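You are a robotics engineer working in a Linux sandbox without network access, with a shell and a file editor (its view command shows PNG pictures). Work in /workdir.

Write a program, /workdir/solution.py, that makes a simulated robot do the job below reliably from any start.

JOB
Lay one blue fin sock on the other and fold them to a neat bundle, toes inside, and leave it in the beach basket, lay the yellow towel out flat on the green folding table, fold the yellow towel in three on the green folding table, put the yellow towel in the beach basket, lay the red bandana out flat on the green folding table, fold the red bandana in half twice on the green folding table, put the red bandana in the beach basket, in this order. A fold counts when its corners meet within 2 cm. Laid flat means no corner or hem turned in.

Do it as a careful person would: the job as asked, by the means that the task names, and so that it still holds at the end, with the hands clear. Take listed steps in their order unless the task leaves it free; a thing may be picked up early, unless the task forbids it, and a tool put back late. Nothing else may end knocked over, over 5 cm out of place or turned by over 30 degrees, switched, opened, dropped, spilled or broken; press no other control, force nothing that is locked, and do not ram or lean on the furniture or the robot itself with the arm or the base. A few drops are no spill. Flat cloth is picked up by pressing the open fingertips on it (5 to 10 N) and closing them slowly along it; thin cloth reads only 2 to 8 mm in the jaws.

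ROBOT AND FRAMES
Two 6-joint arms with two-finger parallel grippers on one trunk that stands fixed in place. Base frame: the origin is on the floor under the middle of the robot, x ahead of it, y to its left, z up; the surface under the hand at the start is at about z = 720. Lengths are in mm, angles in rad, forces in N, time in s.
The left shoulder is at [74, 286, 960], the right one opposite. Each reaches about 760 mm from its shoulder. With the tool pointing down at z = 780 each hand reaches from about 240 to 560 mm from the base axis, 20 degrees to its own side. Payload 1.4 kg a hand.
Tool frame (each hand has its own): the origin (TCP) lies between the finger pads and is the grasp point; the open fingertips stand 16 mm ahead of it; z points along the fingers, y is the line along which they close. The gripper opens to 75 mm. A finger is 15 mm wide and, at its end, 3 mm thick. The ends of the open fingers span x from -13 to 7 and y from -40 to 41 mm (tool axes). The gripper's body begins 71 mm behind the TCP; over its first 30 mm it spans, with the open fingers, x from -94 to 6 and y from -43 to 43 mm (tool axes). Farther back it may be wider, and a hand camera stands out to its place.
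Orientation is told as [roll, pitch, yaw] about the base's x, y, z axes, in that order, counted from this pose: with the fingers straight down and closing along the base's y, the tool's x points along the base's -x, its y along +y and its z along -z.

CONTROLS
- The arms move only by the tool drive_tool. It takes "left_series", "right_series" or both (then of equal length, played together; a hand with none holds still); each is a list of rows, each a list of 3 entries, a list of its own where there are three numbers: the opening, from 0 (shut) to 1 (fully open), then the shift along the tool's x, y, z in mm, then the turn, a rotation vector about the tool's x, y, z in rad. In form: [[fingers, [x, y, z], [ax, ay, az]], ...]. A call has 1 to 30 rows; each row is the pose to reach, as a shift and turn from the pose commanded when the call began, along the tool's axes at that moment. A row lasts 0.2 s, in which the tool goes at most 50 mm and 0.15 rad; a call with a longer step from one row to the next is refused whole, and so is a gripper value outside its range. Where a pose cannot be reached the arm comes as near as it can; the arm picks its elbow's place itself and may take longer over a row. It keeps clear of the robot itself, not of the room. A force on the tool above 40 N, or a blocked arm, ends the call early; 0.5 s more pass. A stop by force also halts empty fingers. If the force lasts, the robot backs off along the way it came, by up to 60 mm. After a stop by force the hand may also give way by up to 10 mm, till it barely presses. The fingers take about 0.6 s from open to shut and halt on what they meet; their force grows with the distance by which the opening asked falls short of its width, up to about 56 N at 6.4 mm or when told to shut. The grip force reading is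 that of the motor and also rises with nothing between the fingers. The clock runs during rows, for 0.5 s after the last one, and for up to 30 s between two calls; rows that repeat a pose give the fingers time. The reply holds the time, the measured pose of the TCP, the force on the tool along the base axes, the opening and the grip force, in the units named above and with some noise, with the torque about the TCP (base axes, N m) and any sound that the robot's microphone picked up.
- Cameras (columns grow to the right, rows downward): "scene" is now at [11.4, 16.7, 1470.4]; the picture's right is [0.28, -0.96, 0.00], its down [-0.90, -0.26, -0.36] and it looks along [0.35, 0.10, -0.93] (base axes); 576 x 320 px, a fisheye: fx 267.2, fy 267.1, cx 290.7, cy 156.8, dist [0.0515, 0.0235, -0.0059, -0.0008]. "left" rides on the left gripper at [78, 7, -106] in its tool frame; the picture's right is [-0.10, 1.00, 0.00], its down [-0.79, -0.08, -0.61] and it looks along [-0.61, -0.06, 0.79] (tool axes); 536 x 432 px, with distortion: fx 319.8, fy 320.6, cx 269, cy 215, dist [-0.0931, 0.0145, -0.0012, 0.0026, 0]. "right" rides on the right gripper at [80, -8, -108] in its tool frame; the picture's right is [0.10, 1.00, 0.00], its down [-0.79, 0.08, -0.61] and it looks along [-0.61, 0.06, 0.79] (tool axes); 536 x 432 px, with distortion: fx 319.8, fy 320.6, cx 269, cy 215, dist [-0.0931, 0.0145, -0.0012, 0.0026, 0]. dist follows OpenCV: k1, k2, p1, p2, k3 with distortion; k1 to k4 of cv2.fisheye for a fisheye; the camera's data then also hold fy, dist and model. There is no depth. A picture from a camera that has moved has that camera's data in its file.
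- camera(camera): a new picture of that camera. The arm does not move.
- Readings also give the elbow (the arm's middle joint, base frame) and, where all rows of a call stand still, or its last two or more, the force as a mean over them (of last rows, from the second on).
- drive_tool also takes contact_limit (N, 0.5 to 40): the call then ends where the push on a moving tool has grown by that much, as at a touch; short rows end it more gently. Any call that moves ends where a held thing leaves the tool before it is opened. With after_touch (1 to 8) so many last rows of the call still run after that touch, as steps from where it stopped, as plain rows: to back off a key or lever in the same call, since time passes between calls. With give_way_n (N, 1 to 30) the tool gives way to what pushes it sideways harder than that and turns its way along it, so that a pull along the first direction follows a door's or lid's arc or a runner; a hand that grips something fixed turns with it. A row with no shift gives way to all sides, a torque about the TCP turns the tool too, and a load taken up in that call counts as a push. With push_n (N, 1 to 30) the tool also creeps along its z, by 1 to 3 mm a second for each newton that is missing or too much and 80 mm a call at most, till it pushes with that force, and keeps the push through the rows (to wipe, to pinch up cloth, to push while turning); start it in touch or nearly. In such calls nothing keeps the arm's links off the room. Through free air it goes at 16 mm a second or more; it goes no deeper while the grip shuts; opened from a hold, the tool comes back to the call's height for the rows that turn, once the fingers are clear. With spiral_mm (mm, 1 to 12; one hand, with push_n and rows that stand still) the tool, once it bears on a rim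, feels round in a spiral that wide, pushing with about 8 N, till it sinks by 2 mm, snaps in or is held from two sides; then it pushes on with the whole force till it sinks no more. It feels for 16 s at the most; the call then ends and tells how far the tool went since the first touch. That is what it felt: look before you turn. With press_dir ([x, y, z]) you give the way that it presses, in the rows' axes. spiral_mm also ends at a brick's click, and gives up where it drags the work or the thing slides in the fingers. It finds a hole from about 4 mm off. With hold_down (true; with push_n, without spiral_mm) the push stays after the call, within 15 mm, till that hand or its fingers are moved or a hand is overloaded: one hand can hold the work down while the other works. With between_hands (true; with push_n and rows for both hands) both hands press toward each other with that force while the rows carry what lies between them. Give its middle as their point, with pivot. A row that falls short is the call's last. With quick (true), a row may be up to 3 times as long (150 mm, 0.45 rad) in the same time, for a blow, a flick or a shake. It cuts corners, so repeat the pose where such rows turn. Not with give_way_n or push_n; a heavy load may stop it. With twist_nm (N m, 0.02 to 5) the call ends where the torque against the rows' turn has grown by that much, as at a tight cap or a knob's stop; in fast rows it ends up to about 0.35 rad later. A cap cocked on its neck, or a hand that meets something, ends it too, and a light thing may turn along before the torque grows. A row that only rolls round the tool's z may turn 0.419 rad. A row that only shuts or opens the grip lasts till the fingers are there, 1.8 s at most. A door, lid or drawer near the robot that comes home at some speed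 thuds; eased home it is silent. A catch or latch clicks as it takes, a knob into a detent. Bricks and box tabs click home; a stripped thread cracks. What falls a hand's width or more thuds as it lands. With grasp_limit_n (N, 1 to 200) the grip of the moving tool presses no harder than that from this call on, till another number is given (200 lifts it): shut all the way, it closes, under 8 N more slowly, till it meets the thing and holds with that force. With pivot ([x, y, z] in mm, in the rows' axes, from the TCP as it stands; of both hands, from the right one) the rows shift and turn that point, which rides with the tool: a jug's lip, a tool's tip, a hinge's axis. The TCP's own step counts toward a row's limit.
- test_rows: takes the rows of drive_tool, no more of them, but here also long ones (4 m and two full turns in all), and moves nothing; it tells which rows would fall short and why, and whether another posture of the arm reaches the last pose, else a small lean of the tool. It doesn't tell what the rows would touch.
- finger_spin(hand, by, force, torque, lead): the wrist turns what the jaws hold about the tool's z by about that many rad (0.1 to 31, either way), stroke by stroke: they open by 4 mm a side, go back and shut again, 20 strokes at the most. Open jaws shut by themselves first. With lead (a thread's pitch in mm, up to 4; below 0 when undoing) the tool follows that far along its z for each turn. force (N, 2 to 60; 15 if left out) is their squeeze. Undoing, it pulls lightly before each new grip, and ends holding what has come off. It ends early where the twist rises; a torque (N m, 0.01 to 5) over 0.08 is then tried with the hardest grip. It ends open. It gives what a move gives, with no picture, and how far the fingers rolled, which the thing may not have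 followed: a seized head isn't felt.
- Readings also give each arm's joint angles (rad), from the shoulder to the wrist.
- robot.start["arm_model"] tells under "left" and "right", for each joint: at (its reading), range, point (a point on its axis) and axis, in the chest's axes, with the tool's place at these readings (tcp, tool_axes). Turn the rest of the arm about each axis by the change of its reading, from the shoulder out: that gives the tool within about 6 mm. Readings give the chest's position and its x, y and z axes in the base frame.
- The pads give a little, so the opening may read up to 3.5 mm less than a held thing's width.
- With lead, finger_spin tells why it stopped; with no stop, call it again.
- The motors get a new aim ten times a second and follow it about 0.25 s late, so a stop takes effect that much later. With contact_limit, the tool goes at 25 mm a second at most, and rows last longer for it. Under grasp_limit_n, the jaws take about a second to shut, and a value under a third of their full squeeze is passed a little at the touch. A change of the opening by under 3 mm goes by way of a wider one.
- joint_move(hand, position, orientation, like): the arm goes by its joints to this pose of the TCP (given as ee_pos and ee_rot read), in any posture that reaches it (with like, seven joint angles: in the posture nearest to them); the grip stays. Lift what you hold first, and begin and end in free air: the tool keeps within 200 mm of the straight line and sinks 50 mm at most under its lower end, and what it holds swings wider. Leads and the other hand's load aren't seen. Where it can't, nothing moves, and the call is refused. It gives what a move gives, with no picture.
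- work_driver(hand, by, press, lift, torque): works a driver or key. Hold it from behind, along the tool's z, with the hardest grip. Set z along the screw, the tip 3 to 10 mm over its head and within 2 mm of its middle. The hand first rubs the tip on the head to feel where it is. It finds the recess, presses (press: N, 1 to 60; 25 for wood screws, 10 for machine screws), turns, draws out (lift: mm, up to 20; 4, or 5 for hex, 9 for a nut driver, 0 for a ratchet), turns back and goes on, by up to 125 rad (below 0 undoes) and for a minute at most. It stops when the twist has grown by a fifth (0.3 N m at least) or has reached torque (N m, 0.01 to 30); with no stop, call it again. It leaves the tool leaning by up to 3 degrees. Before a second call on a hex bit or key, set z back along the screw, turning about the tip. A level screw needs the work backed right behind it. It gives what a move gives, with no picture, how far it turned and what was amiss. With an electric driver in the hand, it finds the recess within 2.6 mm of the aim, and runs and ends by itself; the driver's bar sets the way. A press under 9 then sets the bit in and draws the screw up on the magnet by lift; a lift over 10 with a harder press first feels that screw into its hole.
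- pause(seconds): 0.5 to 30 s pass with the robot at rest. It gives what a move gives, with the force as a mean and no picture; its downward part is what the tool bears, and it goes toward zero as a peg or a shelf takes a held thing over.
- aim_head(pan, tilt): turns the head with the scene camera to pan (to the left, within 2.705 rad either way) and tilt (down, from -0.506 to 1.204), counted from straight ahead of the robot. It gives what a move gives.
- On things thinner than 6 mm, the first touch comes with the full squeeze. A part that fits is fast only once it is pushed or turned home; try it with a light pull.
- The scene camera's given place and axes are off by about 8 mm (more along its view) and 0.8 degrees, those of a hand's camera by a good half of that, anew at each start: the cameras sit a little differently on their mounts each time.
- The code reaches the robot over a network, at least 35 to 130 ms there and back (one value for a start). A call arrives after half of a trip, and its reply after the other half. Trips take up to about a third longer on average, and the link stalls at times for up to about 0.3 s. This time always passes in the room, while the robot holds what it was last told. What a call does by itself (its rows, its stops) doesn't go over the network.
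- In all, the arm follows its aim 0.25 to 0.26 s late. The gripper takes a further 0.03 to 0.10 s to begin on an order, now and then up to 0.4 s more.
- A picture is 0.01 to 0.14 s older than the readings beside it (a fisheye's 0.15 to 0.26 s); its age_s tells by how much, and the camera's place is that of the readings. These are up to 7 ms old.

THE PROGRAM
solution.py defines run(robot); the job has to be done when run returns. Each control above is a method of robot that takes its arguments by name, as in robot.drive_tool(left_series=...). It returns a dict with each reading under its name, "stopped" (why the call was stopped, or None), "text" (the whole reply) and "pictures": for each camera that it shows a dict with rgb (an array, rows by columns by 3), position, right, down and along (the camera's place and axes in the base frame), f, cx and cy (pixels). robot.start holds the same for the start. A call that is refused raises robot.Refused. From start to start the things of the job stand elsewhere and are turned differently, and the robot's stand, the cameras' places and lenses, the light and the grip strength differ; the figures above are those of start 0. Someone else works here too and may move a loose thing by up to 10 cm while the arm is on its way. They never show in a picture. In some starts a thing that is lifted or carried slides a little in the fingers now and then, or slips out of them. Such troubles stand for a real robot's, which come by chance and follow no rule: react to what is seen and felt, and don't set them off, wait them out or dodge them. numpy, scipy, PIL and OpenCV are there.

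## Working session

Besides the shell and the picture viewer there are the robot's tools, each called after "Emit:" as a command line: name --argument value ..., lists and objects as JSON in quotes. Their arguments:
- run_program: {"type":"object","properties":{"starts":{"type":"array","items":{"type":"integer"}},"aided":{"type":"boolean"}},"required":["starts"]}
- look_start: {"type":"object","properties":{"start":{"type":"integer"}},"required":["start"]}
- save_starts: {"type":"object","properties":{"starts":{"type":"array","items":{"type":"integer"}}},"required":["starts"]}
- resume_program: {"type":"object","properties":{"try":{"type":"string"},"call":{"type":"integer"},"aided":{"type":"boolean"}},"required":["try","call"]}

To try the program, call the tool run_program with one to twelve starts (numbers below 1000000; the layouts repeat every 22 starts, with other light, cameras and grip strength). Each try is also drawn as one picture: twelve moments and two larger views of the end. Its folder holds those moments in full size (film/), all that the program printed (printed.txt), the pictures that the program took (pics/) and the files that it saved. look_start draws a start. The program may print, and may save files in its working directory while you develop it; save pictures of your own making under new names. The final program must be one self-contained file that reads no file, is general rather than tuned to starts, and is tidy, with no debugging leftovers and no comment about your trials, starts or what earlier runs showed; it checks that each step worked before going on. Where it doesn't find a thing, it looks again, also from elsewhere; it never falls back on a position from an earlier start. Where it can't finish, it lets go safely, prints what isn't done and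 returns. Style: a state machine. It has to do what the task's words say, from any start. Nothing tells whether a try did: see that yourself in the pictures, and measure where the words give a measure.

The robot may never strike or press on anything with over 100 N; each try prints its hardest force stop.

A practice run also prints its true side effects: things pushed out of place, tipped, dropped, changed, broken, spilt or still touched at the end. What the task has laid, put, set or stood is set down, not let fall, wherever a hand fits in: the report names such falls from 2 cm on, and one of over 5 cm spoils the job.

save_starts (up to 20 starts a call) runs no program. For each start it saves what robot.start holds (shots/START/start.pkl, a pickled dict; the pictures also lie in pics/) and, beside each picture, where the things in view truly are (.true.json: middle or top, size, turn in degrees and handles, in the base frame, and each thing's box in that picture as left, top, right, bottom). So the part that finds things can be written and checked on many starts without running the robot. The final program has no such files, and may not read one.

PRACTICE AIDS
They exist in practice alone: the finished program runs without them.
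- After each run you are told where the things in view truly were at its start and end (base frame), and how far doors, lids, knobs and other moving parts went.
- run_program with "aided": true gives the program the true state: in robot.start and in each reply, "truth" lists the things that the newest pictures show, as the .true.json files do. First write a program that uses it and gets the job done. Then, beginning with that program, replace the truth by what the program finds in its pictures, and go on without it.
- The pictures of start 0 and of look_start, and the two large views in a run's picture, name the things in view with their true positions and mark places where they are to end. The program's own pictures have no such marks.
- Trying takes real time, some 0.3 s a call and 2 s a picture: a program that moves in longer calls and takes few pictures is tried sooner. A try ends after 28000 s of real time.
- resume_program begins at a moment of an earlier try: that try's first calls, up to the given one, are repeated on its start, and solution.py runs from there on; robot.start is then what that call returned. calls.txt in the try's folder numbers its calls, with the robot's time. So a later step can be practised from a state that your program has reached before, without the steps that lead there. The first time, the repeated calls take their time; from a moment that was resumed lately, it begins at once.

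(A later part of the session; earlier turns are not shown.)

```bash
cd /workdir; cat src/i_spread.py
```

```text
# ---------------------------------------------------------------- handling cloth

HANG_HEIGHT = 620.0
# How far ahead the hands are, row by row, as they swing a hanging cloth out.
SWING = (360, 440, 570, 670, 620, 535, 460, 390)
LONG_SWING = (385, 465, 597, 700, 670, 585, 500, 420)
SWING_MIDDLE = 456.0
OVERTURN = 1.06
SMOOTH_SLIDE = 5200.0
STROKE_RUN = 85.0
WARP_LEEWAY = 5.0
# How much deeper each try of a pinch goes, and how far the hand rolls onto its outer finger for it.
PINCH_TRIES = ((0.0, 0.04), (6.0, 0.1), (10.0, 0.17), (18.0, 0.0))
LAYER_TRIES = ((3.0, 0.05), (6.0, 0.07), (12.0, 0.04), (6.0, 0.1), (12.0, 0.15))


def trailing(length, run):
    """(way gone, height) of a hand that lays a hanging cloth so that its end trails behind and does not tuck under."""
    lead = min(150.0, 0.35 * run)
    return [(0.0, length + 20), (0.3 * lead, length - 15), (lead, length - 0.5 * lead),
            ((lead + run) / 2, 0.42 * (length - 0.5 * lead)), (run - 25, 22.0), (run, 6.0)]


def upright(pose):
    """Whether there is such a pose, and the hand stands steep enough in it to press on cloth."""
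    return pose is not None and dist(lean_of(pose), 0) < 0.75


def on_far_side(left, right):
    """Whether the cloth lies on the robot's side of these two spots."""
    return (left.inward + right.inward) @ perp(unit(left.point - right.point)) > 0.5


def rumpling(cells, flow, first, second):
    """How much two hands at these places push and shear, rather than pull, a cloth whose cells are to go these ways."""
    offsets = cells - np.array([first, second])[:, None]
    ahead, aside = (offsets * flow).sum(-1), (offsets * perp(flow)).sum(-1)
    load = abs(aside.mean(1)).max() / (dist(first, second) + 1)
    return (0.5 + load) * (np.clip(ahead, 0, None)**2 + 0.4 * aside**2).min(0).mean()


class Handler:
    """Finds, takes and carries one kind of cloth."""

    def __init__(self, bench, fabric):
        self.bench, self.rig, self.fabric = bench, bench.rig, fabric
        self.chart = None

    def find(self):
        """The patches of this cloth on the table, largest first, from a view that shows them whole if any does."""
        bench, views = self.bench, []
        for wide, pan in ((False, 0.0), (True, 0.0), (True, 0.5), (True, -0.5)):
            bench.park(wide=wide)
            chart = bench.overview(pan)
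            patches = chart.patches(self.fabric.colour, 3000, bench.on_table(chart))
            views.append((min((patch.real.mean() for patch in patches), default=-1.0), patches))
            if views[-1][0] > 0.97:
                break
        patches = max(views, key=lambda view: view[0])[1]
        if not patches:
            raise Setback(f"the {self.fabric.name} is not in view")
        self.chart = patches[0].chart
        return patches

    def handiest(self, grips):
        if not grips:
            raise Setback(f"the {self.fabric.name} lies out of reach")
        return min(grips, key=lambda grip: grip.cost)

    def closer(self, hand, spot):
        """The spot as the hand's own camera sees it."""
        chart = self.bench.close_look(hand, spot.point)
        point = spot.sighted(chart.patches(self.fabric.colour, 600, self.bench.off_weave(chart)))
        if point is None:
            raise Setback(f"the {self.fabric.name} is not where it was seen")
        note("closer", hand, spot.point, point - spot.point, level=2)  # dbg
        show("close", chart, [], [point], self.fabric.colour)  # dbg
        return spot.shifted(point - spot.point)

    def left_behind(self, hand):
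        """Whether a layer of cloth, with its white border, shows beyond the corner that this hand has lifted."""
        view, arm = self.rig.look_from_hand(hand), self.rig.arms[hand]
        below = view.on_plane(view.pixels(arm.tip()), TABLE_Z)[0]
        chart = Chart(view, below - 110, below + 110, 1.0)
        cloth, beyond = chart.mask(self.fabric.colour), (chart.grid - below) @ unit(np.cross(arm.frame()[1][:, 0], arm.tip() - view.origin)[:2])
        beyond *= -np.sign(beyond[cloth].sum())
        border = (chart.mask("white") & ~grown(chart.mask("green"), 4) & (chart.image[..., 1] > 0.75 * chart.image[..., 0])
                  & (dist(chart.grid, below) > 25))
        note("  behind", hand, (beyond[cloth] > 27).sum(), (beyond[border] > 10).sum(), np.sort(dist(own(self.fabric.colour), arm.tip()))[:2].round())  # dbg
        return (beyond[cloth] > 27).sum() >= 20 and (beyond[border] > 10).sum() >= 15

    def take(self, grips, steady=0.0, layered=False, dip=0.0, pad=0.0):
        """Pinches the spots and lifts them a little; tells how far inside each spot the cloth is held.

        With steady, the inner finger keeps still, so that the rest of the cloth stays in place.
        With layered, the pinch is repeated until it has the lowest layer too.
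        The pad is how much thicker than one layer all that lies under the fingers is.
        """
        bench, rig = self.bench, self.rig
        Spot.balked += grips.values()
        bench.travel({hand: altered(grip.pose, height=HOVER + pad, gap=70) for hand, grip in grips.items()})
        spots, bites = {hand: grip.spot for hand, grip in grips.items()}, {}
        for deeper, roll in LAYER_TRIES if layered else PINCH_TRIES:
            spots = {hand: self.closer(hand, spot) for hand, spot in spots.items()}
            poses = {hand: spot.pose(grips[hand].pose, deeper, dip + roll) for hand, spot in spots.items()}
            if steady or deeper:
                poses = {hand: bench.clear_of_plate(hand, pose) for hand, pose in poses.items()}
            halves = {hand: pose[GAP] / 2 * spots[hand].closing(pose) for hand, pose in poses.items()}
            bites.update({hand: (spot.depth + deeper) * spot.inward for hand, spot in spots.items()})
            bench.pinch(poses, self.fabric.thickness + pad, {hand: steady * half for hand, half in halves.items()},
                        min(spot.SQUEEZE for spot in spots.values()))
            w0 = {h: rig.arms[h].width for h in spots}  # dbg
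            lifted = {hand: altered(pose, pose[:2] + (steady + 0.3 * layered) * halves[hand], 45 if layered else 14 + pad, gap=0)
                      for hand, pose in poses.items()}
            try:
                rig.move(lifted, speed=110)
            except Setback:
                rig.move(lifted, speed=110)
            note("PINCH", self.fabric.name, deeper, roll, [(poses[h][:2].round(), round(wrap(heading(perp(grips[h].spot.inward)) - poses[h][YAW], math.pi), 2), round(poses[h][TILT], 2), w0[h], rig.arms[h].width, nearest(self.fabric.colour, rig.arms[h].tip())) for h in spots])  # dbg
            partial = [hand for hand in spots if layered and rig.arms[hand].holds() and self.left_behind(hand)]
            if partial:
                shots(rig, partial)  # dbg
                rig.move({hand: altered(lifted[hand], poses[hand][:2] + halves[hand], 9 + self.fabric.thickness)
                          for hand in partial}, speed=110)
                bench.smooth_out({hand: -spots[hand].inward for hand in partial})
            spots = {hand: spot for hand, spot in spots.items() if not rig.arms[hand].holds()}
            if not spots:
                Spot.balked.clear()
                return bites
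            rig.move({hand: altered(poses[hand], height=HOVER + pad, gap=70) for hand in spots})
        raise Setback(f"the pinch missed the {self.fabric.name}")

    def stroke(self, ends, way, rests, level):
        """Strokes the cloth this way up to the first of these ends that is in reach, and tells whether one is.

        The other hand holds the cloth, which lies so high, at one of the rests.
        """
        for end, hand, slant in itertools.product(ends, sorted(HANDS, key=lambda hand: -SIDE[hand] * way[1]), (0.0, -0.6, 0.6)):
            other, bearing = OTHER[hand], outward(hand, end)
            yaw = bearing + wrap(heading(perp(way)) + slant - bearing, math.pi)
            path = [poise(hand, end - run * way, level / 2, yaw) for run in (STROKE_RUN, 0.0)]
            if not all(map(upright, path)):
                continue
            balls = np.array([pose_balls(hand, pose) for pose in path])
            leans = (0.0, 0.0), 0.4 * way, (0.0, 0.4 * SIDE[hand]), (0.0, 0.7 * SIDE[hand])
            for place, lean, twist in itertools.product(rests, leans, (0.0, -0.9, 0.9)):
                rest = poise(other, place, level / 2, outward(other, place) + twist, lean)
                if upright(rest) and balls_gap(balls, pose_balls(other, rest)[None]).min() > ARMS_APART + 12:
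                    note("stroke", hand, end.round(), way, dist(end, ends[0]), place.round())  # dbg
                    self.bench.stroke(hand, [altered(pose, gap=2) for pose in path], altered(rest, gap=40), level)
                    return True
        return False

    def flatten(self, corner, level):
        """Strokes a corner out toward its tip, and tells whether the hands reach it."""
        return self.stroke([corner.point + depth * corner.inward for depth in (-10, 0, 10, 20)], -corner.inward,
                           [corner.point + depth * corner.inward for depth in (210, 235, 185)], level)

    def check_held(self, hands):
        if not all(self.rig.arms[hand].holds() for hand in hands):
            raise Setback(f"the {self.fabric.name} slipped out of the fingers")

    def hanging_length(self, hands):
        """How far the cloth reaches down from the hands."""
        x, y, z = np.mean([self.rig.arms[hand].tip() for hand in hands], axis=0)
        view = self.rig.look_from_head()
        ys, zs = np.meshgrid(y + np.arange(-260, 260, 4.0), np.arange(z, TABLE_Z, -4.0))
        where = view.pixels(np.stack([np.full_like(ys, x), ys, zs], -1)).astype(np.float32)
        cloth = shrunk(coloured(cv2.remap(view.image, where, None, cv2.INTER_LINEAR), self.fabric.colour), 1)
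        parts = pieces(grown(cloth, 4), 300)
        if not parts:
            raise Setback(f"the {self.fabric.name} does not hang from the hands")
        return z - zs[parts[0] & cloth].min() + 4


class SheetHandler(Handler):
    """Lays out the towel or the bandana, and slides it about on the table."""

    def __init__(self, bench, fabric):
        super().__init__(bench, fabric)
        self.released, self.known, self.shunned, self.presented, self.stroked = [], [], [], [], set()
        self.diagonal, self.opened = False, False
        self.slides, self.leeway = 0, 2.0
        self.way = direction(0.0)
        self.chance = np.random.default_rng(0)

    def look(self):
        sheet = Sheet(self.find()[0], self.fabric)
        show(self.fabric.name, sheet.patch.chart, [], [sheet.patch.outline[sheet.hems > 0.5][::4] + 8 * sheet.patch.normals[sheet.hems > 0.5][::4], [c.point for c, f in sheet.corners if f > 0.5]], self.fabric.colour)  # dbg
        return sheet

    def both(self, steps, **pace):
        """Takes both hands through a list of wishes."""
        self.rig.move(clear_path(steps, {hand: self.rig.pose(hand) for hand in HANDS}), **pace)

    def trail(self, grip, worth):
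        """Hangs the cloth from one hand and draws it out across the table, so that a corner comes last."""
        rig, hand, middle = self.rig, grip.hand, self.bench.middle
        self.take({hand: grip})
        held = rig.pose(hand)
        rig.move({hand: [altered(held, height=HOVER), poise(hand, [max(held[X], 300), held[Y]], 260, held[YAW]),
                         poise(hand, (480, middle), HANG_HEIGHT)]})
        length = min(self.hanging_length([hand]), math.hypot(*self.fabric.sides) - 15)
        start, end = np.array([500, middle - 210 * SIDE[hand]]), np.array([330, middle + 250 * SIDE[hand]])
        note("length", length, lowest(self.fabric.colour, rig), level=2)  # dbg
        path = [poise(hand, start + along * unit(end - start), height)
                for along, height in trailing(length, dist(start, end))]
        rig.move({hand: path[:4]}, speed=380, turn_rate=1.6, quick=True)
        rig.move({hand: path[4:]}, speed=170)
        self.bench.release([hand])
        self.remember([(end, worth)], diagonal=False)
        self.known.append((end + length * unit(start - end), 0.7))

    def remember(self, places, diagonal):
        """Notes where the hands let go, what those holds were worth, and whether they were opposite corners."""
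        self.released, self.diagonal = [place for place, _ in places], diagonal
        self.known = [(place, 1.7 if diagonal else worth) for place, worth in places]
        self.shunned, self.presented, self.stroked, self.slides = [], [], set(), 0

    def laying_finish(self, left, right):
        """Where two hands hold the cloth up abreast, and by how much they turn for that.

        An open cloth is not taken by its far side if it is too long to be laid outward.
        """
        swing = wrap(math.pi / 2 - heading(left.point - right.point))
        lengthwise = dist(left.point, right.point) < 0.7 * self.fabric.sides[1]
        if abs(swing) > 1.2 or self.opened and lengthwise and on_far_side(left, right):
            return []
        return [(self.aloft() + [0, SIDE[hand] * dist(left.point, right.point) / 2],
                 swing + wrap(-heading(spot.inward) - swing, math.pi)) for hand, spot in zip(HANDS, (left, right))]

    def aloft(self):
        return np.array([450.0, self.bench.middle])

    def abreast(self, grips, x, height, span):
        """The wishes of two hands that hold the cloth up square to the robot."""
        return {hand: (np.array([x, self.bench.middle + SIDE[hand] * span / 2]), height,
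                       grip.pose[YAW] + grip.turn,
                       np.array([max(0.0, height - 40) / 430, -SIDE[hand] * np.clip((340 - span) / 300, 0, 0.5)]))
                for hand, grip in grips.items()}

    def plan_hoist(self, grips):
        left, right = (grips[hand].pose[:2] for hand in HANDS)
        centre, span, swing = (left + right) / 2, dist(left, right), wrap(math.pi / 2 - heading(left - right))
        steps = [{hand: (centre + share * (self.aloft() - centre) + turned(grip.pose[:2] - centre, share * swing) * (1 - 20 / span),
                         height, grip.pose[YAW] + share * grip.turn, (1 - share) * lean_of(grip.pose))
                  for hand, grip in grips.items()}
                 for share, height in ((0.0, HOVER), (0.12, 150), (0.3, 270), (0.55, 370), (0.8, 460), (1.0, 530))]
        steps[-1] = self.abreast(grips, self.aloft()[0], 530, span - 20)
        hoist = clear_path(steps, {hand: grip.pose for hand, grip in grips.items()})
        clear_path([self.abreast(grips, x, height, span - 20) for x, height in ((670, 450), (460, 220), (self.bench.near + 40, 8))],
                   {hand: hoist[hand][-1] for hand in HANDS})
        return hoist

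    def tauten(self, grips):
        """Draws the hands apart till the cloth holds them back, and tells how far apart they then are."""
        rig = self.rig
        span = dist(*(rig.pose(hand)[:2] for hand in HANDS))
< truncated lines 259-274 >
...elf.both([at(440, max(0.75 * high, self.rig.pose("left")[Z] - TABLE_Z - 20)), at(start, high)],
                  speed=330, turn_rate=1.0, quick=True)
        marks = zip(xs, [high] * 3 + list(np.linspace(high - 25, max(0.2 * length, length - 270), 4)))
        self.rig.sweep(clear_path([at(*mark) for mark in marks], {hand: self.rig.pose(hand) for hand in HANDS}))
        self.both([at(end + 45, 25, 3.0), at(end, 8.0, 3.0)], speed=160)
        self.check_held(HANDS)

    def spread(self, grips, hoist, worths):
        """Hangs the cloth taut between both hands and lays it out, again if its loose corners do not land free and far off.

        A hem that was taken on the far side is laid down there again, since it would else land turned over.
        """
        rig, bench = self.rig, self.bench
        self.take(grips)
        rig.move(hoist, turn_rate=0.7)
        span = self.tauten(grips)
        length, tries, stretched = self.hanging_length(HANDS), 1, 0.0
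        note("taut", span, [(rig.arms[h].width, nearest(self.fabric.colour, rig.arms[h].tip())) for h in HANDS], "length", length, lowest(self.fabric.colour, rig), "flip", [int(g.spot.inward @ perp(grips["right"].spot.point - grips["left"].spot.point) < 0) for g in grips.values()], [round(rig.pose(h)[YAW], 1) for h in HANDS])  # dbg
        for held, hanging in (self.fabric.sides, self.fabric.sides[::-1]):
            if 0.8 * held < span < 1.04 * held and length > 0.8 * hanging:
                length, tries, stretched = min(length, hanging - 10), 3, hanging - 60
        away = tries > 1 and length < 440 and on_far_side(grips["left"].spot, grips["right"].spot)
        for attempt in range(tries):
            self.swing_out(grips, span, length, away)
            if attempt + 1 < tries:
                chart = bench.overview()
                sheets = [Sheet(patch, self.fabric) for patch in chart.patches(self.fabric.colour, 3000, bench.on_table(chart))]
                note("  lay", stretched, [(round(f, 2), round(c.point[0] - rig.pose("left")[X])) for c, f in sheets[0].corners]); show("held", chart, [], [], self.fabric.colour)  # dbg
                if any(sheet.landed_free(rig.pose("left")[X], stretched - 15 * attempt) for sheet in sheets):
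                    break
        self.remember([(rig.pose(hand)[:2], worths[grip.spot]) for hand, grip in grips.items()],
                      span > 0.92 * math.hypot(*self.fabric.sides))
        across = {hand: perp(direction(rig.pose(hand)[YAW])) for hand in HANDS}
        bench.smooth_out({hand: way * np.sign(way @ [1 if away else -1, SIDE[hand]]) for hand, way in across.items()}, sweep=30)

    def room_from_others(self):
        """How far each cell of the last chart lies from the other sheet."""
        other = self.chart.mask("red" if self.fabric is TOWEL else "yellow") & self.bench.on_table(self.chart)
        return self.chart.depth(~grown(shrunk(other, 4), 4))

    def rated_holds(self, sheet):
        """The sheet's holds, their worth amended by what the last handling showed."""
        room = self.room_from_others()
        holds = [hold for hold in sheet.holds() if self.bench.basket.inside(hold.point) < -45 and self.chart.at(room, hold.point) > 45]
        points = [hold for hold in holds if hold.spot.pointed]
        for place, worth in self.known:
            hold = min(points, key=lambda hold: dist(hold.point, place), default=None)
            if hold and dist(hold.point, place) < 90:
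                hold.worth = max(hold.worth, 0.6 * worth)
        for hold in holds:
            hold.worth *= 0.4**sum(dist(hold.point, place) < 45 for place in self.shunned)
        return holds

    def ranked_pairs(self, sheet, holds):
        pairs = []
        for pair in itertools.combinations(holds, 2):
            again = sum(any(dist(hold.point, place) < 65 for place in self.released) for hold in pair)
            novelty = (0.1, 1.0, 0.1) if self.diagonal else (1.0, 1.0, 0.4)
            kept = all(any(dist(hold.point, place) < 65 for place in self.presented) for hold in pair)
            pairs.append((sheet.promise(*pair) * self.chance.uniform(0.85, 1.15) * novelty[again] * (1 + 0.6 * kept), pair))
        least = 0.04 if self.released else 0.5
        return sorted((pair for pair in pairs if pair[0] > least), key=lambda pair: -pair[0])[:40]

    def plan_spread(self, first, second):
        for grips in itertools.islice(two_hand_grips(first, second, self.laying_finish), 3):
            try:
                return grips, self.plan_hoist(grips)
            except Setback:
                continue
        return None

    def improve(self, sheet):
        """Picks the cloth up by its most promising holds and lays it out anew, or first turns them to the hands."""
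        holds = self.rated_holds(sheet)
        pairs = self.ranked_pairs(sheet, holds)
        options = [(promise, pair, False) for promise, pair in pairs]
        if self.slides < 5 and sheet.openness() > 0.4:
            options += [(0.55 * promise, pair, True) for promise, pair in pairs[:4]]
        for promise, pair, slid in sorted(options, key=lambda option: -option[0]):
            spots = [hold.spot for hold in pair]
            if slid and self.present(sheet.patch, spots):
                return
            plan = None if slid else self.plan_spread(*spots)
            if plan:
                note("pair", promise, pairs[0][0], [round(float(h.worth), 2) for h in pair], [np.r_[g.pose[:2].round(), g.pose[3:5], g.turn] for g in plan[0].values()])  # dbg
                self.shunned += [hold.point for hold in pair]
                self.spread(*plan, {hold.spot: hold.worth for hold in pair})
                return
        for hold in sorted(holds, key=lambda hold: -hold.worth):
            grip = one_hand_grip(hold.spot)
            if grip:
                note("single", hold.worth, grip.hand, grip.pose[[0, 1, 3, 4]])  # dbg
                self.shunned.append(hold.point)
                self.trail(grip, hold.worth)
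                return
        raise Setback(f"the {self.fabric.name} lies out of reach")

    def touch_up(self, quad):
        """Strokes the slackest side out toward one of its ends; tells whether there was an end left to try."""
        side = quad.excess(self.fabric.sides[::-1]).argmin()
        choices = set(itertools.permutations((side, (side + 1) % 4))) - self.stroked
        for choice in sorted(choices, key=lambda choice: -quad.points[choice[0], 0]):
            self.stroked.add(choice)
            end, rest = (quad.corners[i].point + 55 * quad.corners[i].inward for i in choice)
            steps = np.outer((0, 25, 50, 75), unit(end - rest))
            if self.stroke(end - steps, unit(end - rest), rest + steps, self.fabric.thickness):
                return True
        return False

    def lay_out(self):
        """Touches the cloth up if it only has a wrinkle, else lays it anew, or finds it flat."""
        sheet = self.look()
        self.opened = sheet.openness() > 0.7
        if sheet.openness() > 0.8:
            quad, (warp, nick) = sheet.quad(), sheet.flaws()
            second, worst = np.sort(-quad.excess(self.fabric.sides[::-1]))[2:]
            if 14 < worst < 45 and second < 22 and nick < self.leeway + 4 and len(self.stroked) < 2 and self.touch_up(quad):
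                return AGAIN
            if warp < WARP_LEEWAY and nick <= self.leeway:
                self.way, self.slides = quad.way, 0
                return DONE
            self.leeway += max(0.7, 4 - self.leeway / 2) * (warp < WARP_LEEWAY)
        self.improve(sheet)
        return AGAIN

    def make_room(self, lane):
        """Moves the heap of this cloth a step further out of the working space and off this lane into the basket."""
        bench, heap = self.bench, self.find()[0]
        space, entry = Rect((480.0, bench.middle), 0.0, (800.0, 540.0)), bench.by_basket(lane, -170)

        def clearance(points):
            return np.minimum(-space.inside(points), off_line(points, np.array([entry[0], bench.middle]), entry) - 130)

        if (clearance(heap.cells()) < 0).mean() < 0.04 + 0.2 * bool(self.shunned):
            self.shunned = []
            return DONE
        places = self.chart.grid[::8, ::8].reshape(-1, 2)
        places = places[places[:, 0] > bench.near + 55]
        free = np.minimum.reduce([self.chart.at(self.room_from_others(), places), bench.table.inside(places), -bench.basket.inside(places)])
        places = places[free > 90]
        room = (np.minimum(clearance(places), 130) + 0.3 * np.minimum(-space.inside(places), 170)
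                + 0.2 * free[free > 90] - 0.05 * dist(places, heap.centre))
        reached = {hand: (abs(dist(places, ARM_BASE[hand]) - 410) < 180) & (places @ [1, SIDE[hand] / 4] > 275) for hand in HANDS}
        aim = places[np.argmax(np.where(reached["left"] | reached["right"], room, -math.inf))]
        inner = self.chart.grid[self.chart.depth(heap.mask) > 20][::23]
        for hand in sorted(HANDS, key=lambda hand: dist(places[reached[hand]], aim).min(initial=math.inf)):
            grips = (one_hand_grip(Bulk(point, (1, 0), math.pi), [hand]) for point in inner[np.argsort(dist(inner, heap.centre))])
            grip = next((grip for grip in grips if grip), None)
            if grip:
                own, room = places[reached[hand]], room[reached[hand]]
                end = own[dist(own, aim).argmin()]
                self.shift_heap(grip, own[np.argmax(room - 3 * abs(dist(own, end) - 90))], end)
                self.shunned = [end]
                return AGAIN
        raise Setback(f"the {self.fabric.name} lies out of reach")

    def shift_heap(self, grip, start, end, pad=8.0):
        """Lifts the cloth and lowers it into a heap that reaches from start to end."""
        hand = grip.hand
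        note("shift", hand, grip.pose[:2], start, end)  # dbg
        self.take({hand: grip}, pad=pad)
        held = self.rig.pose(hand)
        marks = [(held[:2], 120), (0.7 * held[:2] + 0.3 * start, 400), (start, 480), (start, 260), (end, 110), (end, 35)]
        self.rig.move({hand: [poise(hand, place, height, outward(hand, place) + held[YAW] - outward(hand, held))
                              for place, height in marks]})
        self.bench.release([hand], gap=45)

    # -- sliding

    def present(self, patch, spots):
        """Slides the cloth toward where both hands can take these two spots, if there is such a place."""
        first, second = (spot.point for spot in spots)
        abreast = wrap(math.pi / 2 - heading(first - second), math.pi)
        for turn in (abreast, abreast - math.copysign(math.pi, abreast)):
            ring, between = (turned(points - patch.centre, turn) for points in (patch.outline, (first + second) / 2))
            nearest_x = np.clip(600 - np.ptp(ring[:, 0]), self.bench.near + 50, 290)
            goal = np.array([nearest_x - ring[:, 0].min(), self.bench.middle - between[1]])
            if ((abs(turn) > 0.2 or dist(goal, patch.centre) > 25)
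                    and self.plan_spread(*(spot.carried(patch.centre, goal, turn) for spot in spots))):
                self.slides, self.presented = self.slides + 1, [first, second]
                self.slide(patch, goal, np.clip(turn, -1.6, 1.6))
                return True
        return False

    def course(self, patch, goal, turn):
        """The places and turns of the cloth's centre on its way to the goal, giving the basket a berth."""
        marks, aside = [(patch.centre, 0.0)], unit(self.bench.by_basket(0, 1) - self.bench.basket.centre)
        for done in np.linspace(0, 1, 9)[1:]:
            place = patch.centre + done * (goal - patch.centre)
            overlap = self.bench.basket.inside(place + turned(patch.outline - patch.centre, done * turn)).max()
            marks.append((place - max(0.0, overlap + 15) * aside, done * turn))
        return marks

    def plan_slide(self, patch, course):
        """The least rumpling with which two hands can press on the cloth and take it along, and their paths, if any."""
        chart, (goal, turn) = patch.chart, course[-1]
        cells, inner = (chart.grid[mask] - patch.centre for mask in (patch.mask, chart.depth(patch.mask) > 40))
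        if not len(inner):
            return math.inf, None
        rays = [direction(angle) for angle in np.arange(0, 2 * math.pi, math.pi / 8)]
        arms = np.unique([share * inner[np.argmax(inner @ ray - narrow * abs(inner @ perp(ray)))] // 8 * 8 + 4
                          for ray in rays for share, narrow in ((1.0, 0.0), (1.0, 3.0), (0.7, 3.0))], axis=0)
        options = []
        for hand in HANDS:
            paths = [(arm, [poise(hand, place + turned(arm, angle), self.fabric.thickness / 2, angle - turn / 2)
                            for place, angle in course]) for arm in arms]
            options.append([(arm, path, np.array([pose_balls(hand, pose) for pose in path])) for arm, path in paths
                            if all(map(upright, path))])
        flow = unit(turned(goal - patch.centre, -turn / 4) + turn * perp(cells[::37]))
        rated = [(rumpling(cells[::37], flow, left[0], right[0]), left, right) for left, right in itertools.product(*options)]
        for rumple, left, right in sorted(rated, key=lambda option: option[0]):
            if balls_gap(left[2], right[2]).min() > ARMS_APART + 8 * self.rig.clashes:
                return rumple, {hand: [altered(pose, gap=55) for pose in option[1]] for hand, option in zip(HANDS, (left, right))}
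        return math.inf, None

    def slide(self, patch, goal, turn):
        """Slides the lying cloth under the fingertips toward the goal, as far as it goes smoothly in one stroke."""
        best = (math.inf, None, None)
        for shift, twist, toll in ((1.0, 1.0, 1.0), (1.0, 0.55, 1.15), (0.5, 0.55, 1.25), (0.5, 0.3, 1.6), (1.0, 0.0, 4.0)):
            if best[0] > SMOOTH_SLIDE * toll:
                course = self.course(patch, patch.centre + shift * (goal - patch.centre), OVERTURN * twist * turn)
                rumple, paths = self.plan_slide(patch, course)
                note("  rumple", shift, twist, rumple, level=2)  # dbg
                best = min(best, (toll * max(rumple, SMOOTH_SLIDE), course, paths), key=lambda option: option[0])
        _, course, paths = best
        if not paths:
            raise Setback(f"the {self.fabric.name} cannot be slid from where it lies")
        goal, turn = course[-1][0], course[-1][1] / OVERTURN
        note("slide", patch.centre, goal, turn, round(best[0]), [np.r_[p[0][:2], p[-1][:2]].round() for p in paths.values()])  # dbg
        self.bench.slide(paths, self.fabric.thickness)
        self.rig.clashes = 0

        def moved(place):
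            return goal + turned(place - patch.centre, turn)

        for places in self.released, self.shunned, self.presented:
            places[:] = map(moved, places)
        self.known = [(moved(place), worth) for place, worth in self.known]
        self.way, self.stroked = turned(self.way, turn), set()
```

```bash
cd /workdir; cat src/f_bench.py; cat src/l_job.py; cat dev/exp22.py; cat dev/plan.txt
```

```text
# ---------------------------------------------------------------- the table and what the hands do on it

TRAVEL_HEIGHT = 150.0
PINCH_FORCE = 6.0
SLIDE_FORCE = 4.0
STROKE_FORCE = 1.5
SLIDE_STRETCH = 8.0


def run_through(flags, index):
    """The first and last index of the longest run of true flags that comes near index."""
    labels, count = ndimage.label(flags)
    runs = [np.nonzero(labels == i + 1)[0] for i in range(count)]
    runs = [run for run in runs if run[0] - 30 < index < run[-1] + 30 and len(run) > 100]
    if not runs:
        raise Setback("the green table is not in view")
    return max(runs, key=len)[[0, -1]]


def find_table(chart, basket):
    """The table's top, as far as it is seen, up to the basket's outer side."""
    green = chart.mask("green")
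    cloths = grown(chart.mask("blue") | chart.mask("yellow") | chart.mask("red"), 3)
    share = green.astype(float) / np.maximum((chart.seen & ~cloths | green)[abs(chart.grid[:, 0, 1]) < 400].sum(0), 60)
    xs, ys = chart.grid[0, :, 0], chart.grid[:, 0, 1]
    near, far = run_through(share[abs(ys) < 400].sum(0) > 0.3, np.searchsorted(xs, 400))
    side = np.sign(basket.centre[1])
    covered = (green | (basket.inside(chart.grid) > -25))[:, near:far].mean(1) > 0.15
    right, left = run_through(covered & (side * ys < (side * basket.corners()[:, 1]).max()), np.searchsorted(ys, 0))
    low, high = np.array([xs[near], ys[right]]), np.array([xs[far], ys[left]])
    return Rect((low + high) / 2, 0.0, high - low)


def rim_lines(chart):
    """How much each cell of a chart looks like a piece of the basket's thin teal rim."""
    r, g, b = cv2.GaussianBlur(chart.image, (0, 0), 1).transpose(2, 0, 1)
    teal = (b - r) / (r + g + b + 0.3) * chart.seen
    ridges = np.clip(cv2.morphologyEx(teal, cv2.MORPH_TOPHAT, disc(12 / chart.step)), 0, 0.15)
    return cv2.GaussianBlur(ridges, (0, 0), 4 / chart.step) * shrunk(chart.seen, 3)


def find_basket(chart):
    """The basket's rim round its weave, on a chart drawn at the rim's height."""
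    rim = rim_lines(chart)
    weave = shrunk(grown(chart.mask("tan"), 1), 1)
    parts = pieces(grown(shrunk(weave, 20 / chart.step), 20 / chart.step), 45000 / chart.step**2)
    guesses = [Rect.around(chart.grid[part]) for part in parts]
    fits = [fitted_rim(chart, rim, guess) for guess in guesses if guess.size.max() < 600]
    strength, basket = max(fits, key=lambda fit: fit[0], default=(0.0, None))
    note("rim", [round(f[0], 3) for f in fits])  # dbg
    if strength < 0.08:
        raise Setback("the basket is not in view")
    return basket


def fitted_rim(chart, rim, guess):
    """Moves each side of a guessed rectangle onto the strongest line beside it."""
    best = (-1.0, None)
    shifts = np.arange(-20, 36, 2.0)
    for angle in guess.angle + np.radians(np.arange(-4, 4.1, 0.5)):
        axes = Rect(guess.centre, angle, guess.size).axes
        total, sides = 0.0, np.zeros((2, 2))
        for i, j in itertools.product(range(2), range(2)):
            offsets = (2 * j - 1) * (guess.size[i] / 2 + shifts)
            along = np.linspace(-0.4, 0.4, 60)[:, None] * guess.size[1 - i] * axes[1 - i]
            strength = chart.at(rim, guess.centre + offsets[:, None, None] * axes[i] + along).mean(1)
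            total, sides[i, j] = total + strength.max(), offsets[strength.argmax()]
        if total > best[0]:
            best = total, Rect(guess.centre + sides.mean(1) @ axes, angle, sides[:, 1] - sides[:, 0])
    return best


def matched_rim(chart, basket):
    """The basket moved to where its rim shows on a chart, if that is clearly elsewhere."""
    rim, best = np.float32(rim_lines(chart)), (-1.0, basket)
    reach = int(np.linalg.norm(basket.size) / 2 / chart.step) + 2
    for angle in basket.angle + np.radians(np.arange(-24, 24.1, 1.0)):
        stamp = np.zeros((2 * reach + 1,) * 2, np.float32)
        cv2.polylines(stamp, [np.int32(np.round(Rect((0, 0), angle, basket.size).corners() / chart.step + reach))], True, 1)
        _, score, _, cell = cv2.minMaxLoc(cv2.matchTemplate(rim, stamp / stamp.sum(), cv2.TM_CCORR))
        if score > best[0]:
            best = score, Rect(chart.low + chart.step * (np.array(cell) + reach), angle, basket.size)
    before = rim[abs(basket.inside(chart.grid)) < chart.step / 2].mean()
    note("basket", before * 100, best[0] * 100, best[1].centre - basket.centre, best[1].angle - basket.angle)  # dbg
    return best[1] if best[0] > max(0.015, 1.5 * before) else basket


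class Bench:
    """The table, the basket, and the basic handgrips."""

    RIM_HEIGHT = 40.0

    def __init__(self, rig):
        self.rig = rig
        self.table = None
        self.basket = None

    @property
    def near(self):
        """The x from which on things lie on the table and in view."""
        return max(self.table.corners()[0][0], 200.0)

    @property
    def middle(self):
        """The y of the middle of the working space."""
        return self.midway(275.0)

    @property
    def basket_hand(self):
        return "left" if self.basket.centre[1] > 0 else "right"

    def midway(self, room):
        """The y nearest to between the arms that leaves so much room toward the table's end and the basket."""
        right, left = self.table.corners()[[0, 2], 1]
        if self.basket_hand == "right":
            right = self.basket.corners()[:, 1].max()
        else:
            left = self.basket.corners()[:, 1].min()
        return float(np.clip(0.0, right + room, left - room))

    def by_basket(self, ahead, aside):
        """The place so far from the basket's middle, ahead and away from the robot's middle."""
        return self.basket.centre + np.array([ahead, aside * SIDE[self.basket_hand]]) @ self.basket.axes

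    def over_rim(self, hand, pose):
        """The pose, raised as far as is needed to keep the gripper's body off the basket's rim."""
        if pose is None:
            raise Setback("the basket is out of reach")
        balls = pose_balls(hand, pose)[1:len(TOOL_BALLS)]
        beside = abs(self.basket.inside(balls[:, :2]))
        lows = balls[:, 2] - np.sqrt(np.maximum((balls[:, 3] + 6)**2 - beside**2, 0))
        lowest_point = lows[beside < balls[:, 3] + 6].min(initial=math.inf)
        return altered(pose, rise=max(0.0, TABLE_Z + self.RIM_HEIGHT - lowest_point))

    # -- getting about

    def travel(self, goals, clearance=TRAVEL_HEIGHT):
        """Takes empty hands to these poses, over everything that lies on the table and clear of each other."""
        starts = {hand: self.rig.pose(hand) for hand in HANDS}
        for paths in plan_travel(starts, {**starts, **goals}, clearance):
            self.rig.move(paths, speed=420.0, turn_rate=1.3, quick=True)

    def roomy(self, hand, pose):
        """Whether the arm keeps to the room over the table, or to the robot's own width."""
        reach = 560.0 if self.table is None else max(560.0, (SIDE[hand] * self.table.corners()[:, 1]).max() + 25)
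        balls = pose_balls(hand, pose)
        return (SIDE[hand] * balls[:, 1] + np.minimum(balls[:, 3], 54)).max() < reach

    def parking(self, hand, bearing):
        """The arm drawn in, and swung outward by up to this angle."""
        poses = [stance(hand, ARM_BASE[hand] + 270 * direction(angle * SIDE[hand]), 215, gap=50)
                 for angle in np.arange(bearing, 0.25, -0.1)]
        return next((pose for pose in poses if self.roomy(hand, pose)), poses[-1])

    def park(self, hands=HANDS, wide=False):
        """Swings the arms out of the head camera's view of the table's middle."""
        self.travel({hand: self.parking(hand, 1.2 if wide else 0.55) for hand in hands})
        for hand in hands:
            self.rig.anchor(hand)

    # -- looking

    def overview(self, pan=0.0, height=3.0):
        low, _, high, _ = self.table.corners(margin=30)
        return Chart(self.rig.look_from_head(pan), low, high, 2.0, height)

    def survey(self):
        """Finds the table and the basket, looking past the arms stretched ahead and then swung out."""
        self.travel({hand: stance(hand, (530, 145 * SIDE[hand]), 175, gap=50) for hand in HANDS})
        views = [self.rig.look_from_head(pan) for pan in (0.6, -0.6)]
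        self.park(wide=True)
        views.append(self.rig.look_from_head())
        level, at_rim = ([Chart(view, (120, -1150), (1050, 1150), 3.0, height) for view in views]
                         for height in (0.0, self.RIM_HEIGHT))
        for charts in (level, at_rim):
            for other in charts[1:]:
                charts[0].seen = shrunk(charts[0].seen, 8) | charts[0].seen & ~other.seen
                charts[0].complete_with(other)
        self.basket = find_basket(at_rim[0])
        self.table = find_table(level[0], self.basket)
        note("table", self.table.centre, self.table.size, "basket", self.basket.centre, self.basket.size, self.basket.angle)  # dbg
        show("survey", at_rim[0], [self.basket.corners(), self.table.corners()])  # dbg

    def track_basket(self):
        """Looks where the basket stands now, from the head and from the hand beside it, and returns these views."""
        hand, centre = self.basket_hand, self.basket.centre
        views = [self.rig.look_from_head(0.6 * SIDE[hand]), self.rig.look_from_hand(hand)]
        wide, close = (Chart(view, centre - 390, centre + 390, 3.0, self.RIM_HEIGHT) for view in views)
        wide.complete_with(close)
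        self.basket = matched_rim(wide, self.basket)
        show("track", wide, [self.basket.corners()])  # dbg
        return views

    def look_into_basket(self, colour, ahead):
        """The patches of this colour in and round the basket, as seen from above the place so far ahead of its middle."""
        hand, centre, place = self.basket_hand, self.basket.centre, self.by_basket(ahead, 0)
        poses = (self.viewpoint(hand, place + back * unit(ARM_BASE[hand] - place), height)
                 for back in sorted(range(-100, 300, 20), key=abs) for height in (340.0, 300.0, 260.0))
        self.travel({hand: self.over_rim(hand, next((pose for pose in poses if pose is not None), None))})
        wide, chart = (Chart(view, centre - 330, centre + 330, 2.0, 18.0) for view in self.track_basket())
        chart.complete_with(wide)
        return chart.patches(colour, 2000, self.off_weave(chart) & (self.table.inside(chart.grid) > -10))

    def off_weave(self, chart):
        """The cells of a chart that show something else than the basket's weave, which may pass for yellow."""
        return chart.seen & ~(chart.mask("weave") & (self.basket.inside(chart.grid) > -50))

    def on_table(self, chart):
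        """The cells of a chart that show the table's top rather than the basket or the floor."""
        rim = self.basket.corners(margin=6)
        lean = 1 + self.RIM_HEIGHT / 700
        shadow = cv2.convexHull(np.vstack([rim, rim * lean]).astype(np.float32))[:, 0]
        return (self.table.inside(chart.grid) > -8) & ~chart.polygon(shadow) & chart.seen

    def close_look(self, hand, xy, radius=150.0, height=3.0):
        return Chart(self.rig.look_from_hand(hand), xy - radius, xy + radius, 1.0, height)

    def viewpoint(self, hand, target, height=200.0, twist=0.0):
        """A pose from which the hand's camera sees the target clear of the fingers."""
        yaw = outward(hand, target) + twist
        for tilt in np.arange(-0.25, 1.0, 0.05):
            camera = tool_axes([0, 0, 0, 0.0, tilt, 0.0, 0]) @ [75.0, 0.0, -123.0]
            back = (height + camera[2]) * math.tan(tilt + 0.36) + camera[0]
            pose = stance(hand, target - back * direction(yaw), height, yaw, tilt, JAW, max_tilt=tilt, min_tilt=tilt)
            if pose is not None:
                return pose
        return None

    def calibrate(self):
        """Matches the hands to the head camera, by the socks' outlines and light touches on the table."""
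        rig = self.rig
        self.park(wide=True)
        rig.mounts["scene"] = np.zeros(6)
        scene = rig.look_from_head()
        chart = Chart(scene, *self.table.corners()[[0, 2]], 2.0, Calibration.LEVEL - TABLE_Z)
        socks = chart.patches("blue", 8000, self.on_table(chart))
        if not socks:
            raise Setback("the socks are not in view")
        calibration = Calibration(scene, socks)
        middle = np.mean([sock.centre for sock in socks], axis=0)
        bare = chart.grid[chart.depth(grown(chart.mask("green"), 2) & self.on_table(chart)) > 60][::7]
        for hand in HANDS:
            arm = rig.arms[hand]
            shots = [(middle, 260, 0.0), (middle, 230, -0.8), (middle, 230, 0.8), (middle - [70, 0], 130, 0.0),
                     (middle + [90, 0], 150, 0.4 * SIDE[hand]), (middle, 190, -0.3 * SIDE[hand]), (middle, 330, 0.0)]
            poses = [self.viewpoint(hand, *shot) for shot in shots]
            for pose in [pose for pose in poses if pose is not None][:5]:
                self.travel({hand: pose}, clearance=130)
                calibration.add_picture(arm, rig.snapshot(hand), "blue")
            for wish, tilt in (((280, 130 * SIDE[hand]), 0.0), ((570, 130 * SIDE[hand]), 0.45)):
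                spots = (stance(hand, xy, 25, tilt=tilt, max_tilt=PINCH_TILT, gap=10)
                         for xy in bare[np.argsort(dist(bare, wish))][:300])
                pose = next((pose for pose in spots if pose is not None), None)
                if pose is not None:
                    self.travel({hand: pose})
                    if self.touch(hand, pose):
                        calibration.add_touch(arm)
            self.park([hand])
        if calibration.solve() > 3.0:
            raise Setback("the cameras do not agree on where the socks lie")
        calibration.apply(rig)

    def set_up(self):
        self.survey()
        self.calibrate()
        self.survey()
        return DONE

    def touch(self, hand, pose):
        """Lowers the fingertips until the table holds them up."""
        for height in (-5, -12, -19, -26):
            self.rig.move({hand: altered(pose, height=height)}, speed=60)
            level = self.rig.arms[hand].tip()[2]
            if level - (TABLE_Z + height) > 9:
                return True
        return False

    # -- gripping

    def clear_of_plate(self, hand, pose):
        """A pinch's pose, tilted a little if the arm would else have to roll a finger off the table to spare its plate."""
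        def crowding(trial):
            return max(0.0, 9 - plate_gap(hand, self.rig.arms[hand].joints_for(pressing(hand, trial, PINCH_FORCE))))

        trials = [pose + change * np.eye(len(pose))[TILT] for change in (0.0, 0.1, -0.1, 0.2, -0.2)]
        return min((trial for trial in trials if abs(trial[TILT]) < PINCH_TILT + 0.1), key=crowding)

    def settle(self, goals, speed=120.0, tolerance=1.5):
        """Moves to these poses and takes out the sideways error that the joints' friction leaves."""
        self.rig.move({hand: [altered(goal, rise=25), goal] for hand, goal in goals.items()}, speed)
        errors = {hand: goal[:2] - self.rig.arms[hand].tip()[:2] for hand, goal in goals.items()}
        return {hand: altered(goal, goal[:2] + np.clip(errors[hand], -8, 8) * (dist(errors[hand], 0) > tolerance))
                for hand, goal in goals.items()}

    def press(self, poses, thickness, force):
        """Sets the fingertips on the cloth under these poses and presses on it."""
        poses = self.settle({hand: altered(pose, height=thickness + 10) for hand, pose in poses.items()})
        poses = {hand: altered(pose, height=thickness / 2) for hand, pose in poses.items()}
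        self.rig.move({hand: [pose, pressing(hand, pose, force)] for hand, pose in poses.items()}, speed=55)

    def slide(self, paths, thickness):
        """Presses the fingertips on the cloth and takes it along these paths, keeping it taut between two hands."""
        if len(paths) == 2:
            paths = {hand: [altered(pose, pose[:2] + stretch * unit(pose[:2] - other[:2])) for pose, other, stretch
                            in zip(path, paths[OTHER[hand]], np.linspace(0, SLIDE_STRETCH, len(path)))]
                     for hand, path in paths.items()}
        self.travel({hand: altered(path[0], height=HOVER) for hand, path in paths.items()})
        self.press({hand: path[0] for hand, path in paths.items()}, thickness, SLIDE_FORCE)
        self.rig.move({hand: [pressing(hand, pose, SLIDE_FORCE) for pose in path] for hand, path in paths.items()}, speed=80)
        self.rig.move({hand: [path[-1], altered(path[-1], height=HOVER)] for hand, path in paths.items()}, speed=130)

    def stroke(self, hand, path, rest, thickness):
        """Strokes the cloth lightly along this path, while the other hand holds it down in the pose rest."""
        self.travel({hand: altered(path[0], height=HOVER), OTHER[hand]: altered(rest, height=HOVER)}, clearance=90)
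        self.rig.move({hand: altered(path[0], rise=20), OTHER[hand]: altered(rest, height=thickness + 10)}, speed=120)
        self.rig.move({OTHER[hand]: [rest, pressing(OTHER[hand], rest, PINCH_FORCE)],
                       hand: [altered(path[0], rise=10), path[0]] + [pressing(hand, pose, STROKE_FORCE) for pose in path]}, speed=60)
        self.rig.move({hand: [altered(path[-1], height=height) for height in (25, HOVER)],
                       OTHER[hand]: [rest, altered(rest, height=HOVER)]}, speed=120)

    def pinch(self, poses, thickness, shifts, squeeze):
        """Presses the open fingertips on the cloth under these poses and closes them slowly along it."""
        rig = self.rig
        self.press(poses, thickness, PINCH_FORCE)
        note("pinch", {h: (rig.arms[h].tip().round(), rig.arms[h].force, round(rig.pose(h)[Z] - TABLE_Z)) for h in poses}, level=2)  # dbg
        try:
            rig.play({hand: [altered(rig.pose(hand), rig.pose(hand)[:2] + (1 - share) * shifts[hand], gap=share * pose[GAP])
                             for share in (0.72, 0.45, 0.2, 0.0)] for hand, pose in poses.items()}, squeeze=squeeze)
            if squeeze < FULL_SQUEEZE:
                rig.play({hand: [rig.pose(hand)] * 4 for hand in poses}, squeeze=squeeze)
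        except Setback:
            rig.play({hand: [altered(rig.pose(hand), gap=0.0)] for hand in poses})
        note("  width", {h: rig.arms[h].width for h in poses}, level=2)  # dbg

    def release(self, hands, gap=30.0):
        """Opens the hands and lifts them off."""
        opened = {hand: altered(self.rig.pose(hand), gap=min(JAW, self.rig.arms[hand].width + gap)) for hand in hands}
        self.rig.move(opened, speed=70)
        self.rig.move({hand: altered(pose, rise=45) for hand, pose in opened.items()}, speed=120)

    def smooth_out(self, ways, sweep=38.0):
        """Lets go with the inner fingers keeping still, and strokes the pinched cloth outward these ways."""
        arms = self.rig.arms
        stroke = [{hand: altered(arms[hand].pose, gap=arms[hand].width + 22) for hand in ways}]
        for out in np.linspace(0, sweep, 5):
            places = {hand: np.maximum(pose[:2] + (pose[GAP] / 2 + out) * ways[hand], [PLATE_FRONT + 62, -math.inf])
                      for hand, pose in stroke[0].items()}
            try:
                poses = {hand: arms[hand].leaned_into_reach(altered(pose, places[hand])) for hand, pose in stroke[0].items()}
            except Setback:
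                break
            if len(poses) == 2 and arms_gap(poses) < min(ARMS_APART, arms_gap(stroke[0])) - 5:
                break
            stroke.append(poses)
        first, last = ({hand: altered(pose, rise=pose[GAP] / 2 * abs(math.sin(pose[ROLL]))) for hand, pose in poses.items()}
                       for poses in (stroke[:2][-1], stroke[-1]))
        self.rig.move(first, speed=60)
        self.rig.move(last, speed=70)
        self.rig.move({hand: [altered(last[hand], rise=25), altered(first[hand], rise=45, gap=JAW)] for hand in ways}, speed=130)

    def part_arms(self):
        """Swings the arms a little away from each other if they have come close."""
        poses = {hand: self.rig.pose(hand) for hand in HANDS}
        if arms_gap(poses) < ARMS_APART + 10:
            for hand, pose in poses.items():
                pose[:2] = ARM_BASE[hand] + turned(pose[:2] - ARM_BASE[hand], 0.15 * SIDE[hand])
                pose[Z:TILT] += 15, 0.15 * SIDE[hand]
            self.rig.move(poses, speed=100)

    def let_go(self):
        """Lays down whatever the hands hold, on the table or in the basket below them, and opens them."""
        rig, paths = self.rig, {}
        shut = [hand for hand in HANDS if rig.pose(hand)[GAP] < 1]
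        for hand in shut:
            pose = rig.pose(hand)
            height = pose[Z] - TABLE_Z
            if height < 200 and self.basket.inside(pose[:2]) > -40:
                paths[hand] = [altered(pose, height=min(height, self.RIM_HEIGHT + 10))]
            elif height > 30:
                y = np.clip(pose[Y], self.middle - 200, self.middle + 200) if height > 200 else pose[Y]
                x = np.clip(pose[X] - 0.4 * height, min(pose[X], 290), 600)
                paths[hand] = [poise(hand, (pose[X], y), height, pose[YAW], lean_of(pose)),
                               poise(hand, (x, y), 20, pose[YAW], lean_of(pose) * (height < 150))]
        try:
            if any(rig.arms[hand].holds() for hand in paths):
                rig.move(paths, speed=180)
        finally:
            self.part_arms()
            if shut:
                self.release(shut)
# ---------------------------------------------------------------- the job

class State:
    """A step of the job: what looks and acts, how often it may, and which step to go back to if its start is spoilt."""

    def __init__(self, name, act, turns, back=None):
        self.name, self.act, self.turns, self.back = name, act, turns, back or name


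def sheet_states(sheet, folds):
    name = sheet.fabric.name
    lay_out = f"lay the {name} out flat"
    return [State(lay_out, sheet.lay_out, 40),
            *(State(f"fold the {name} {how}", functools.partial(sheet.fold, i), 20, lay_out) for i, how in enumerate(folds)),
            State(f"put the {name} in the basket", sheet.stow, 10, lay_out)]


def job_states(bench):
    socks, towel, bandana = SockHandler(bench), TowelHandler(bench), BandanaHandler(bench)
    return [State("find the table and the basket", bench.set_up, 3),
            State("lay one sock on the other", socks.stack, 10),
            State("fold the toes in", lambda: socks.fold(0), 6),
            State("fold the cuffs over", lambda: socks.fold(1), 6),
            State("put the socks in the basket", socks.stow, 4),
            State("check the socks in the basket", socks.check_stowed, 4, "put the socks in the basket"),
            State("make room for the towel", lambda: bandana.make_room(towel.lane), 6),
            *sheet_states(towel, ["in three"]),
            *sheet_states(bandana, ["in half", "in half again"])]


def attempt(action):
    """Tells what an action tells, or None after a setback."""
    try:
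        return action()
    except Setback as setback:
        print(f"Setback: {setback}")
        note("SETBACK", setback)  # dbg
        return None


def work_through(bench, states):
    """Runs the state machine, and returns the states that it did not get through."""
    names, index = [state.name for state in states], 0
    while index < len(states) and states[index].turns:
        state = states[index]
        state.turns -= 1
        outcome = attempt(state.act)
        if outcome != AGAIN: note("STATE", state.name, {0: "DONE", 2: "UNDONE", None: "setback"}[outcome])  # dbg
        if outcome is None:
            attempt(bench.let_go)
        elif outcome == DONE:
            index += 1
        elif outcome == UNDONE:
            index = names.index(state.back)
    return names[index:]


def run(robot):
    bench = Bench(Rig(robot))
    left = work_through(bench, job_states(bench))
    attempt(bench.park)
    print("Not done: " + "; ".join(left) if left else "The job is done.")
PLAN=eval(open('/workdir/dev/plan.txt').read())
def experiment(robot):
    V.update(trials=[],real=2400,do='STB'); V.update(PLAN.get('all',{})); V.update(PLAN.get(START,{})); open('variant.txt','w').write(str(PLAN.get(START,'')))
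    b=setup(robot); S=job_states(b); st=[]
    if 'S' in V['do']: st+=S[1:6]
    else:
        for i in range(4):
            try: P=Handler(b,SOCKS).find()
            except Setback: break
            for p in P:
                c=p.chart.grid[p.chart.depth(p.mask)>25]; c=c[c[:,0]<590]; toss(b,c[dist(c,p.centre).argmin()],b.by_basket(*(NOOK if dist(b.by_basket(130,70),ARM_BASE[b.basket_hand])>640 else (130,70))))
            if len(P)==2: break
    if 'T' in V['do']: st+=S[6:10]
    if 'B' in V['do']:
        if 'T' not in V['do']:
            def away():
                p=Handler(b,TOWEL).find()[0]; h=OTHER[b.basket_hand]; s=SheetHandler(b,TOWEL)
                if abs(p.outline[:,1]-b.middle).min()<285: e=np.array([300,SIDE[h]*min(450,(SIDE[h]*b.table.corners()[:,1]).max()-70)]); s.shift_heap(one_hand_grip(Bulk(p.centre,(1,0),3),[h]),e+[90,0],e)
                return DONE
            st+=[State('away',away,2)]
        st+=S[10:]
    note('LEFT',work_through(b,st))
    while len(V['do'])==1:
        sp=st[-1].act.__self__; sp.set_down=False; attempt(sp.stow); S=job_states(b); st=S[6:10] if V['do']=='T' else S[10:]
        note('LEFT',work_through(b,st))
    b.park()
{'all':dict(real=2050,do='B',shots=0),0:dict(order='CAB'),2:dict(order='BAC'),14:dict(order='CAB'),20:dict(order='BAC'),8:dict(order='CAB'),4:dict(order='BAC'),7:dict(order='CAB'),12:dict(order='BAC'),39:dict(do='ST'),3:dict(do='T'),5:dict(do='T'),23:dict(do='T')}
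```

```bash
cd /workdir; for s in 2 12 20 14; do echo "== $s"; W=260 dev/ev 087 $s "PINCH red|behind|FOLDED|SETBACK|fold " | tail -42; done
```

```text
== 2
[176] fold 0 0.14
[222] FOLDED T [[-315 226 1] [-33 410 1] [14 7 5] [-5 15 5]] top 33
[237] STATE fold the in half UNDONE
[275] fold 0 0
[329] FOLDED T [[-3 11 19] [-3 405 16] [1 414 5] [1 3 3]] top 19
[346] STATE fold the in half DONE
[356] fold 1 0.40
[366] behind left 0 0 [19 20]
[367] behind right 0 0 [122 140]
== 12
[110] fold 0 0.14
[140] SETBACK the pinch missed the bandana
[140] STATE fold the in half setback
[154] fold 0 0.29
[184] SETBACK the pinch missed the bandana
[184] STATE fold the in half setback
[197] fold 0 0.48
[264] FOLDED T [[-309 176 1] [-2 400 18] [11 408 7] [-17 -2 1]] top 31
[281] STATE fold the in half UNDONE
[318] fold 0 0.38
[364] FOLDED T [[-28 390 1] [-76 404 1] [1 7 3] [-6 8 17]] top 18
[379] STATE fold the in half DONE
[388] fold 1 0.48
[398] behind left 0 0 [6 22]
[399] behind right 0 0 [125 126]
[436] FOLDED T [[-33 -14 2] [-11 16 1] [-14 26 13] [-6 14 1]] top 28
[453] STATE fold the in half again UNDONE
== 20
[118] fold 0 0.21
[148] SETBACK the pinch missed the bandana
[148] STATE fold the in half setback
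[161] fold 0 0.34
[228] FOLDED T [[-12 408 2] [-5 -4 1] [12 8 16] [-15 400 15]] top 17
[244] STATE fold the in half DONE
[254] fold 1 0.40
[264] behind left 66 44 [26 52]
[265] behind right 0 0 [130 147]
[278] behind left 215 95 [15 56]
[291] behind left 351 133 [16 59]
[304] behind left 51 31 [12 52]
[317] behind left 322 83 [5 53]
[322] SETBACK the pinch missed the bandana
[322] STATE fold the in half again setback
[337] fold 1 0.40
[347] behind left 0 0 [26 53]
[348] behind right 0 0 [110 131]
[385] FOLDED T [[-15 -1 5] [-152 193 12] [22 30 2] [-22 6 16]] top 33
[411] STATE fold the in half again DONE
== 14
[123] fold 0 0.22
[169] FOLDED T [[-14 8 16] [-18 405 16] [-5 410 11] [-13 19 1]] top 17
[184] STATE fold the in half DONE
[193] fold 1 0.40
[203] behind left 0 0 [5 18]
[204] behind right 0 0 [123 125]
[241] FOLDED T [[-4 3 15] [-7 3 12] [-1 -4 8] [-19 26 22]] top 40
[258] STATE fold the in half again DONE
```

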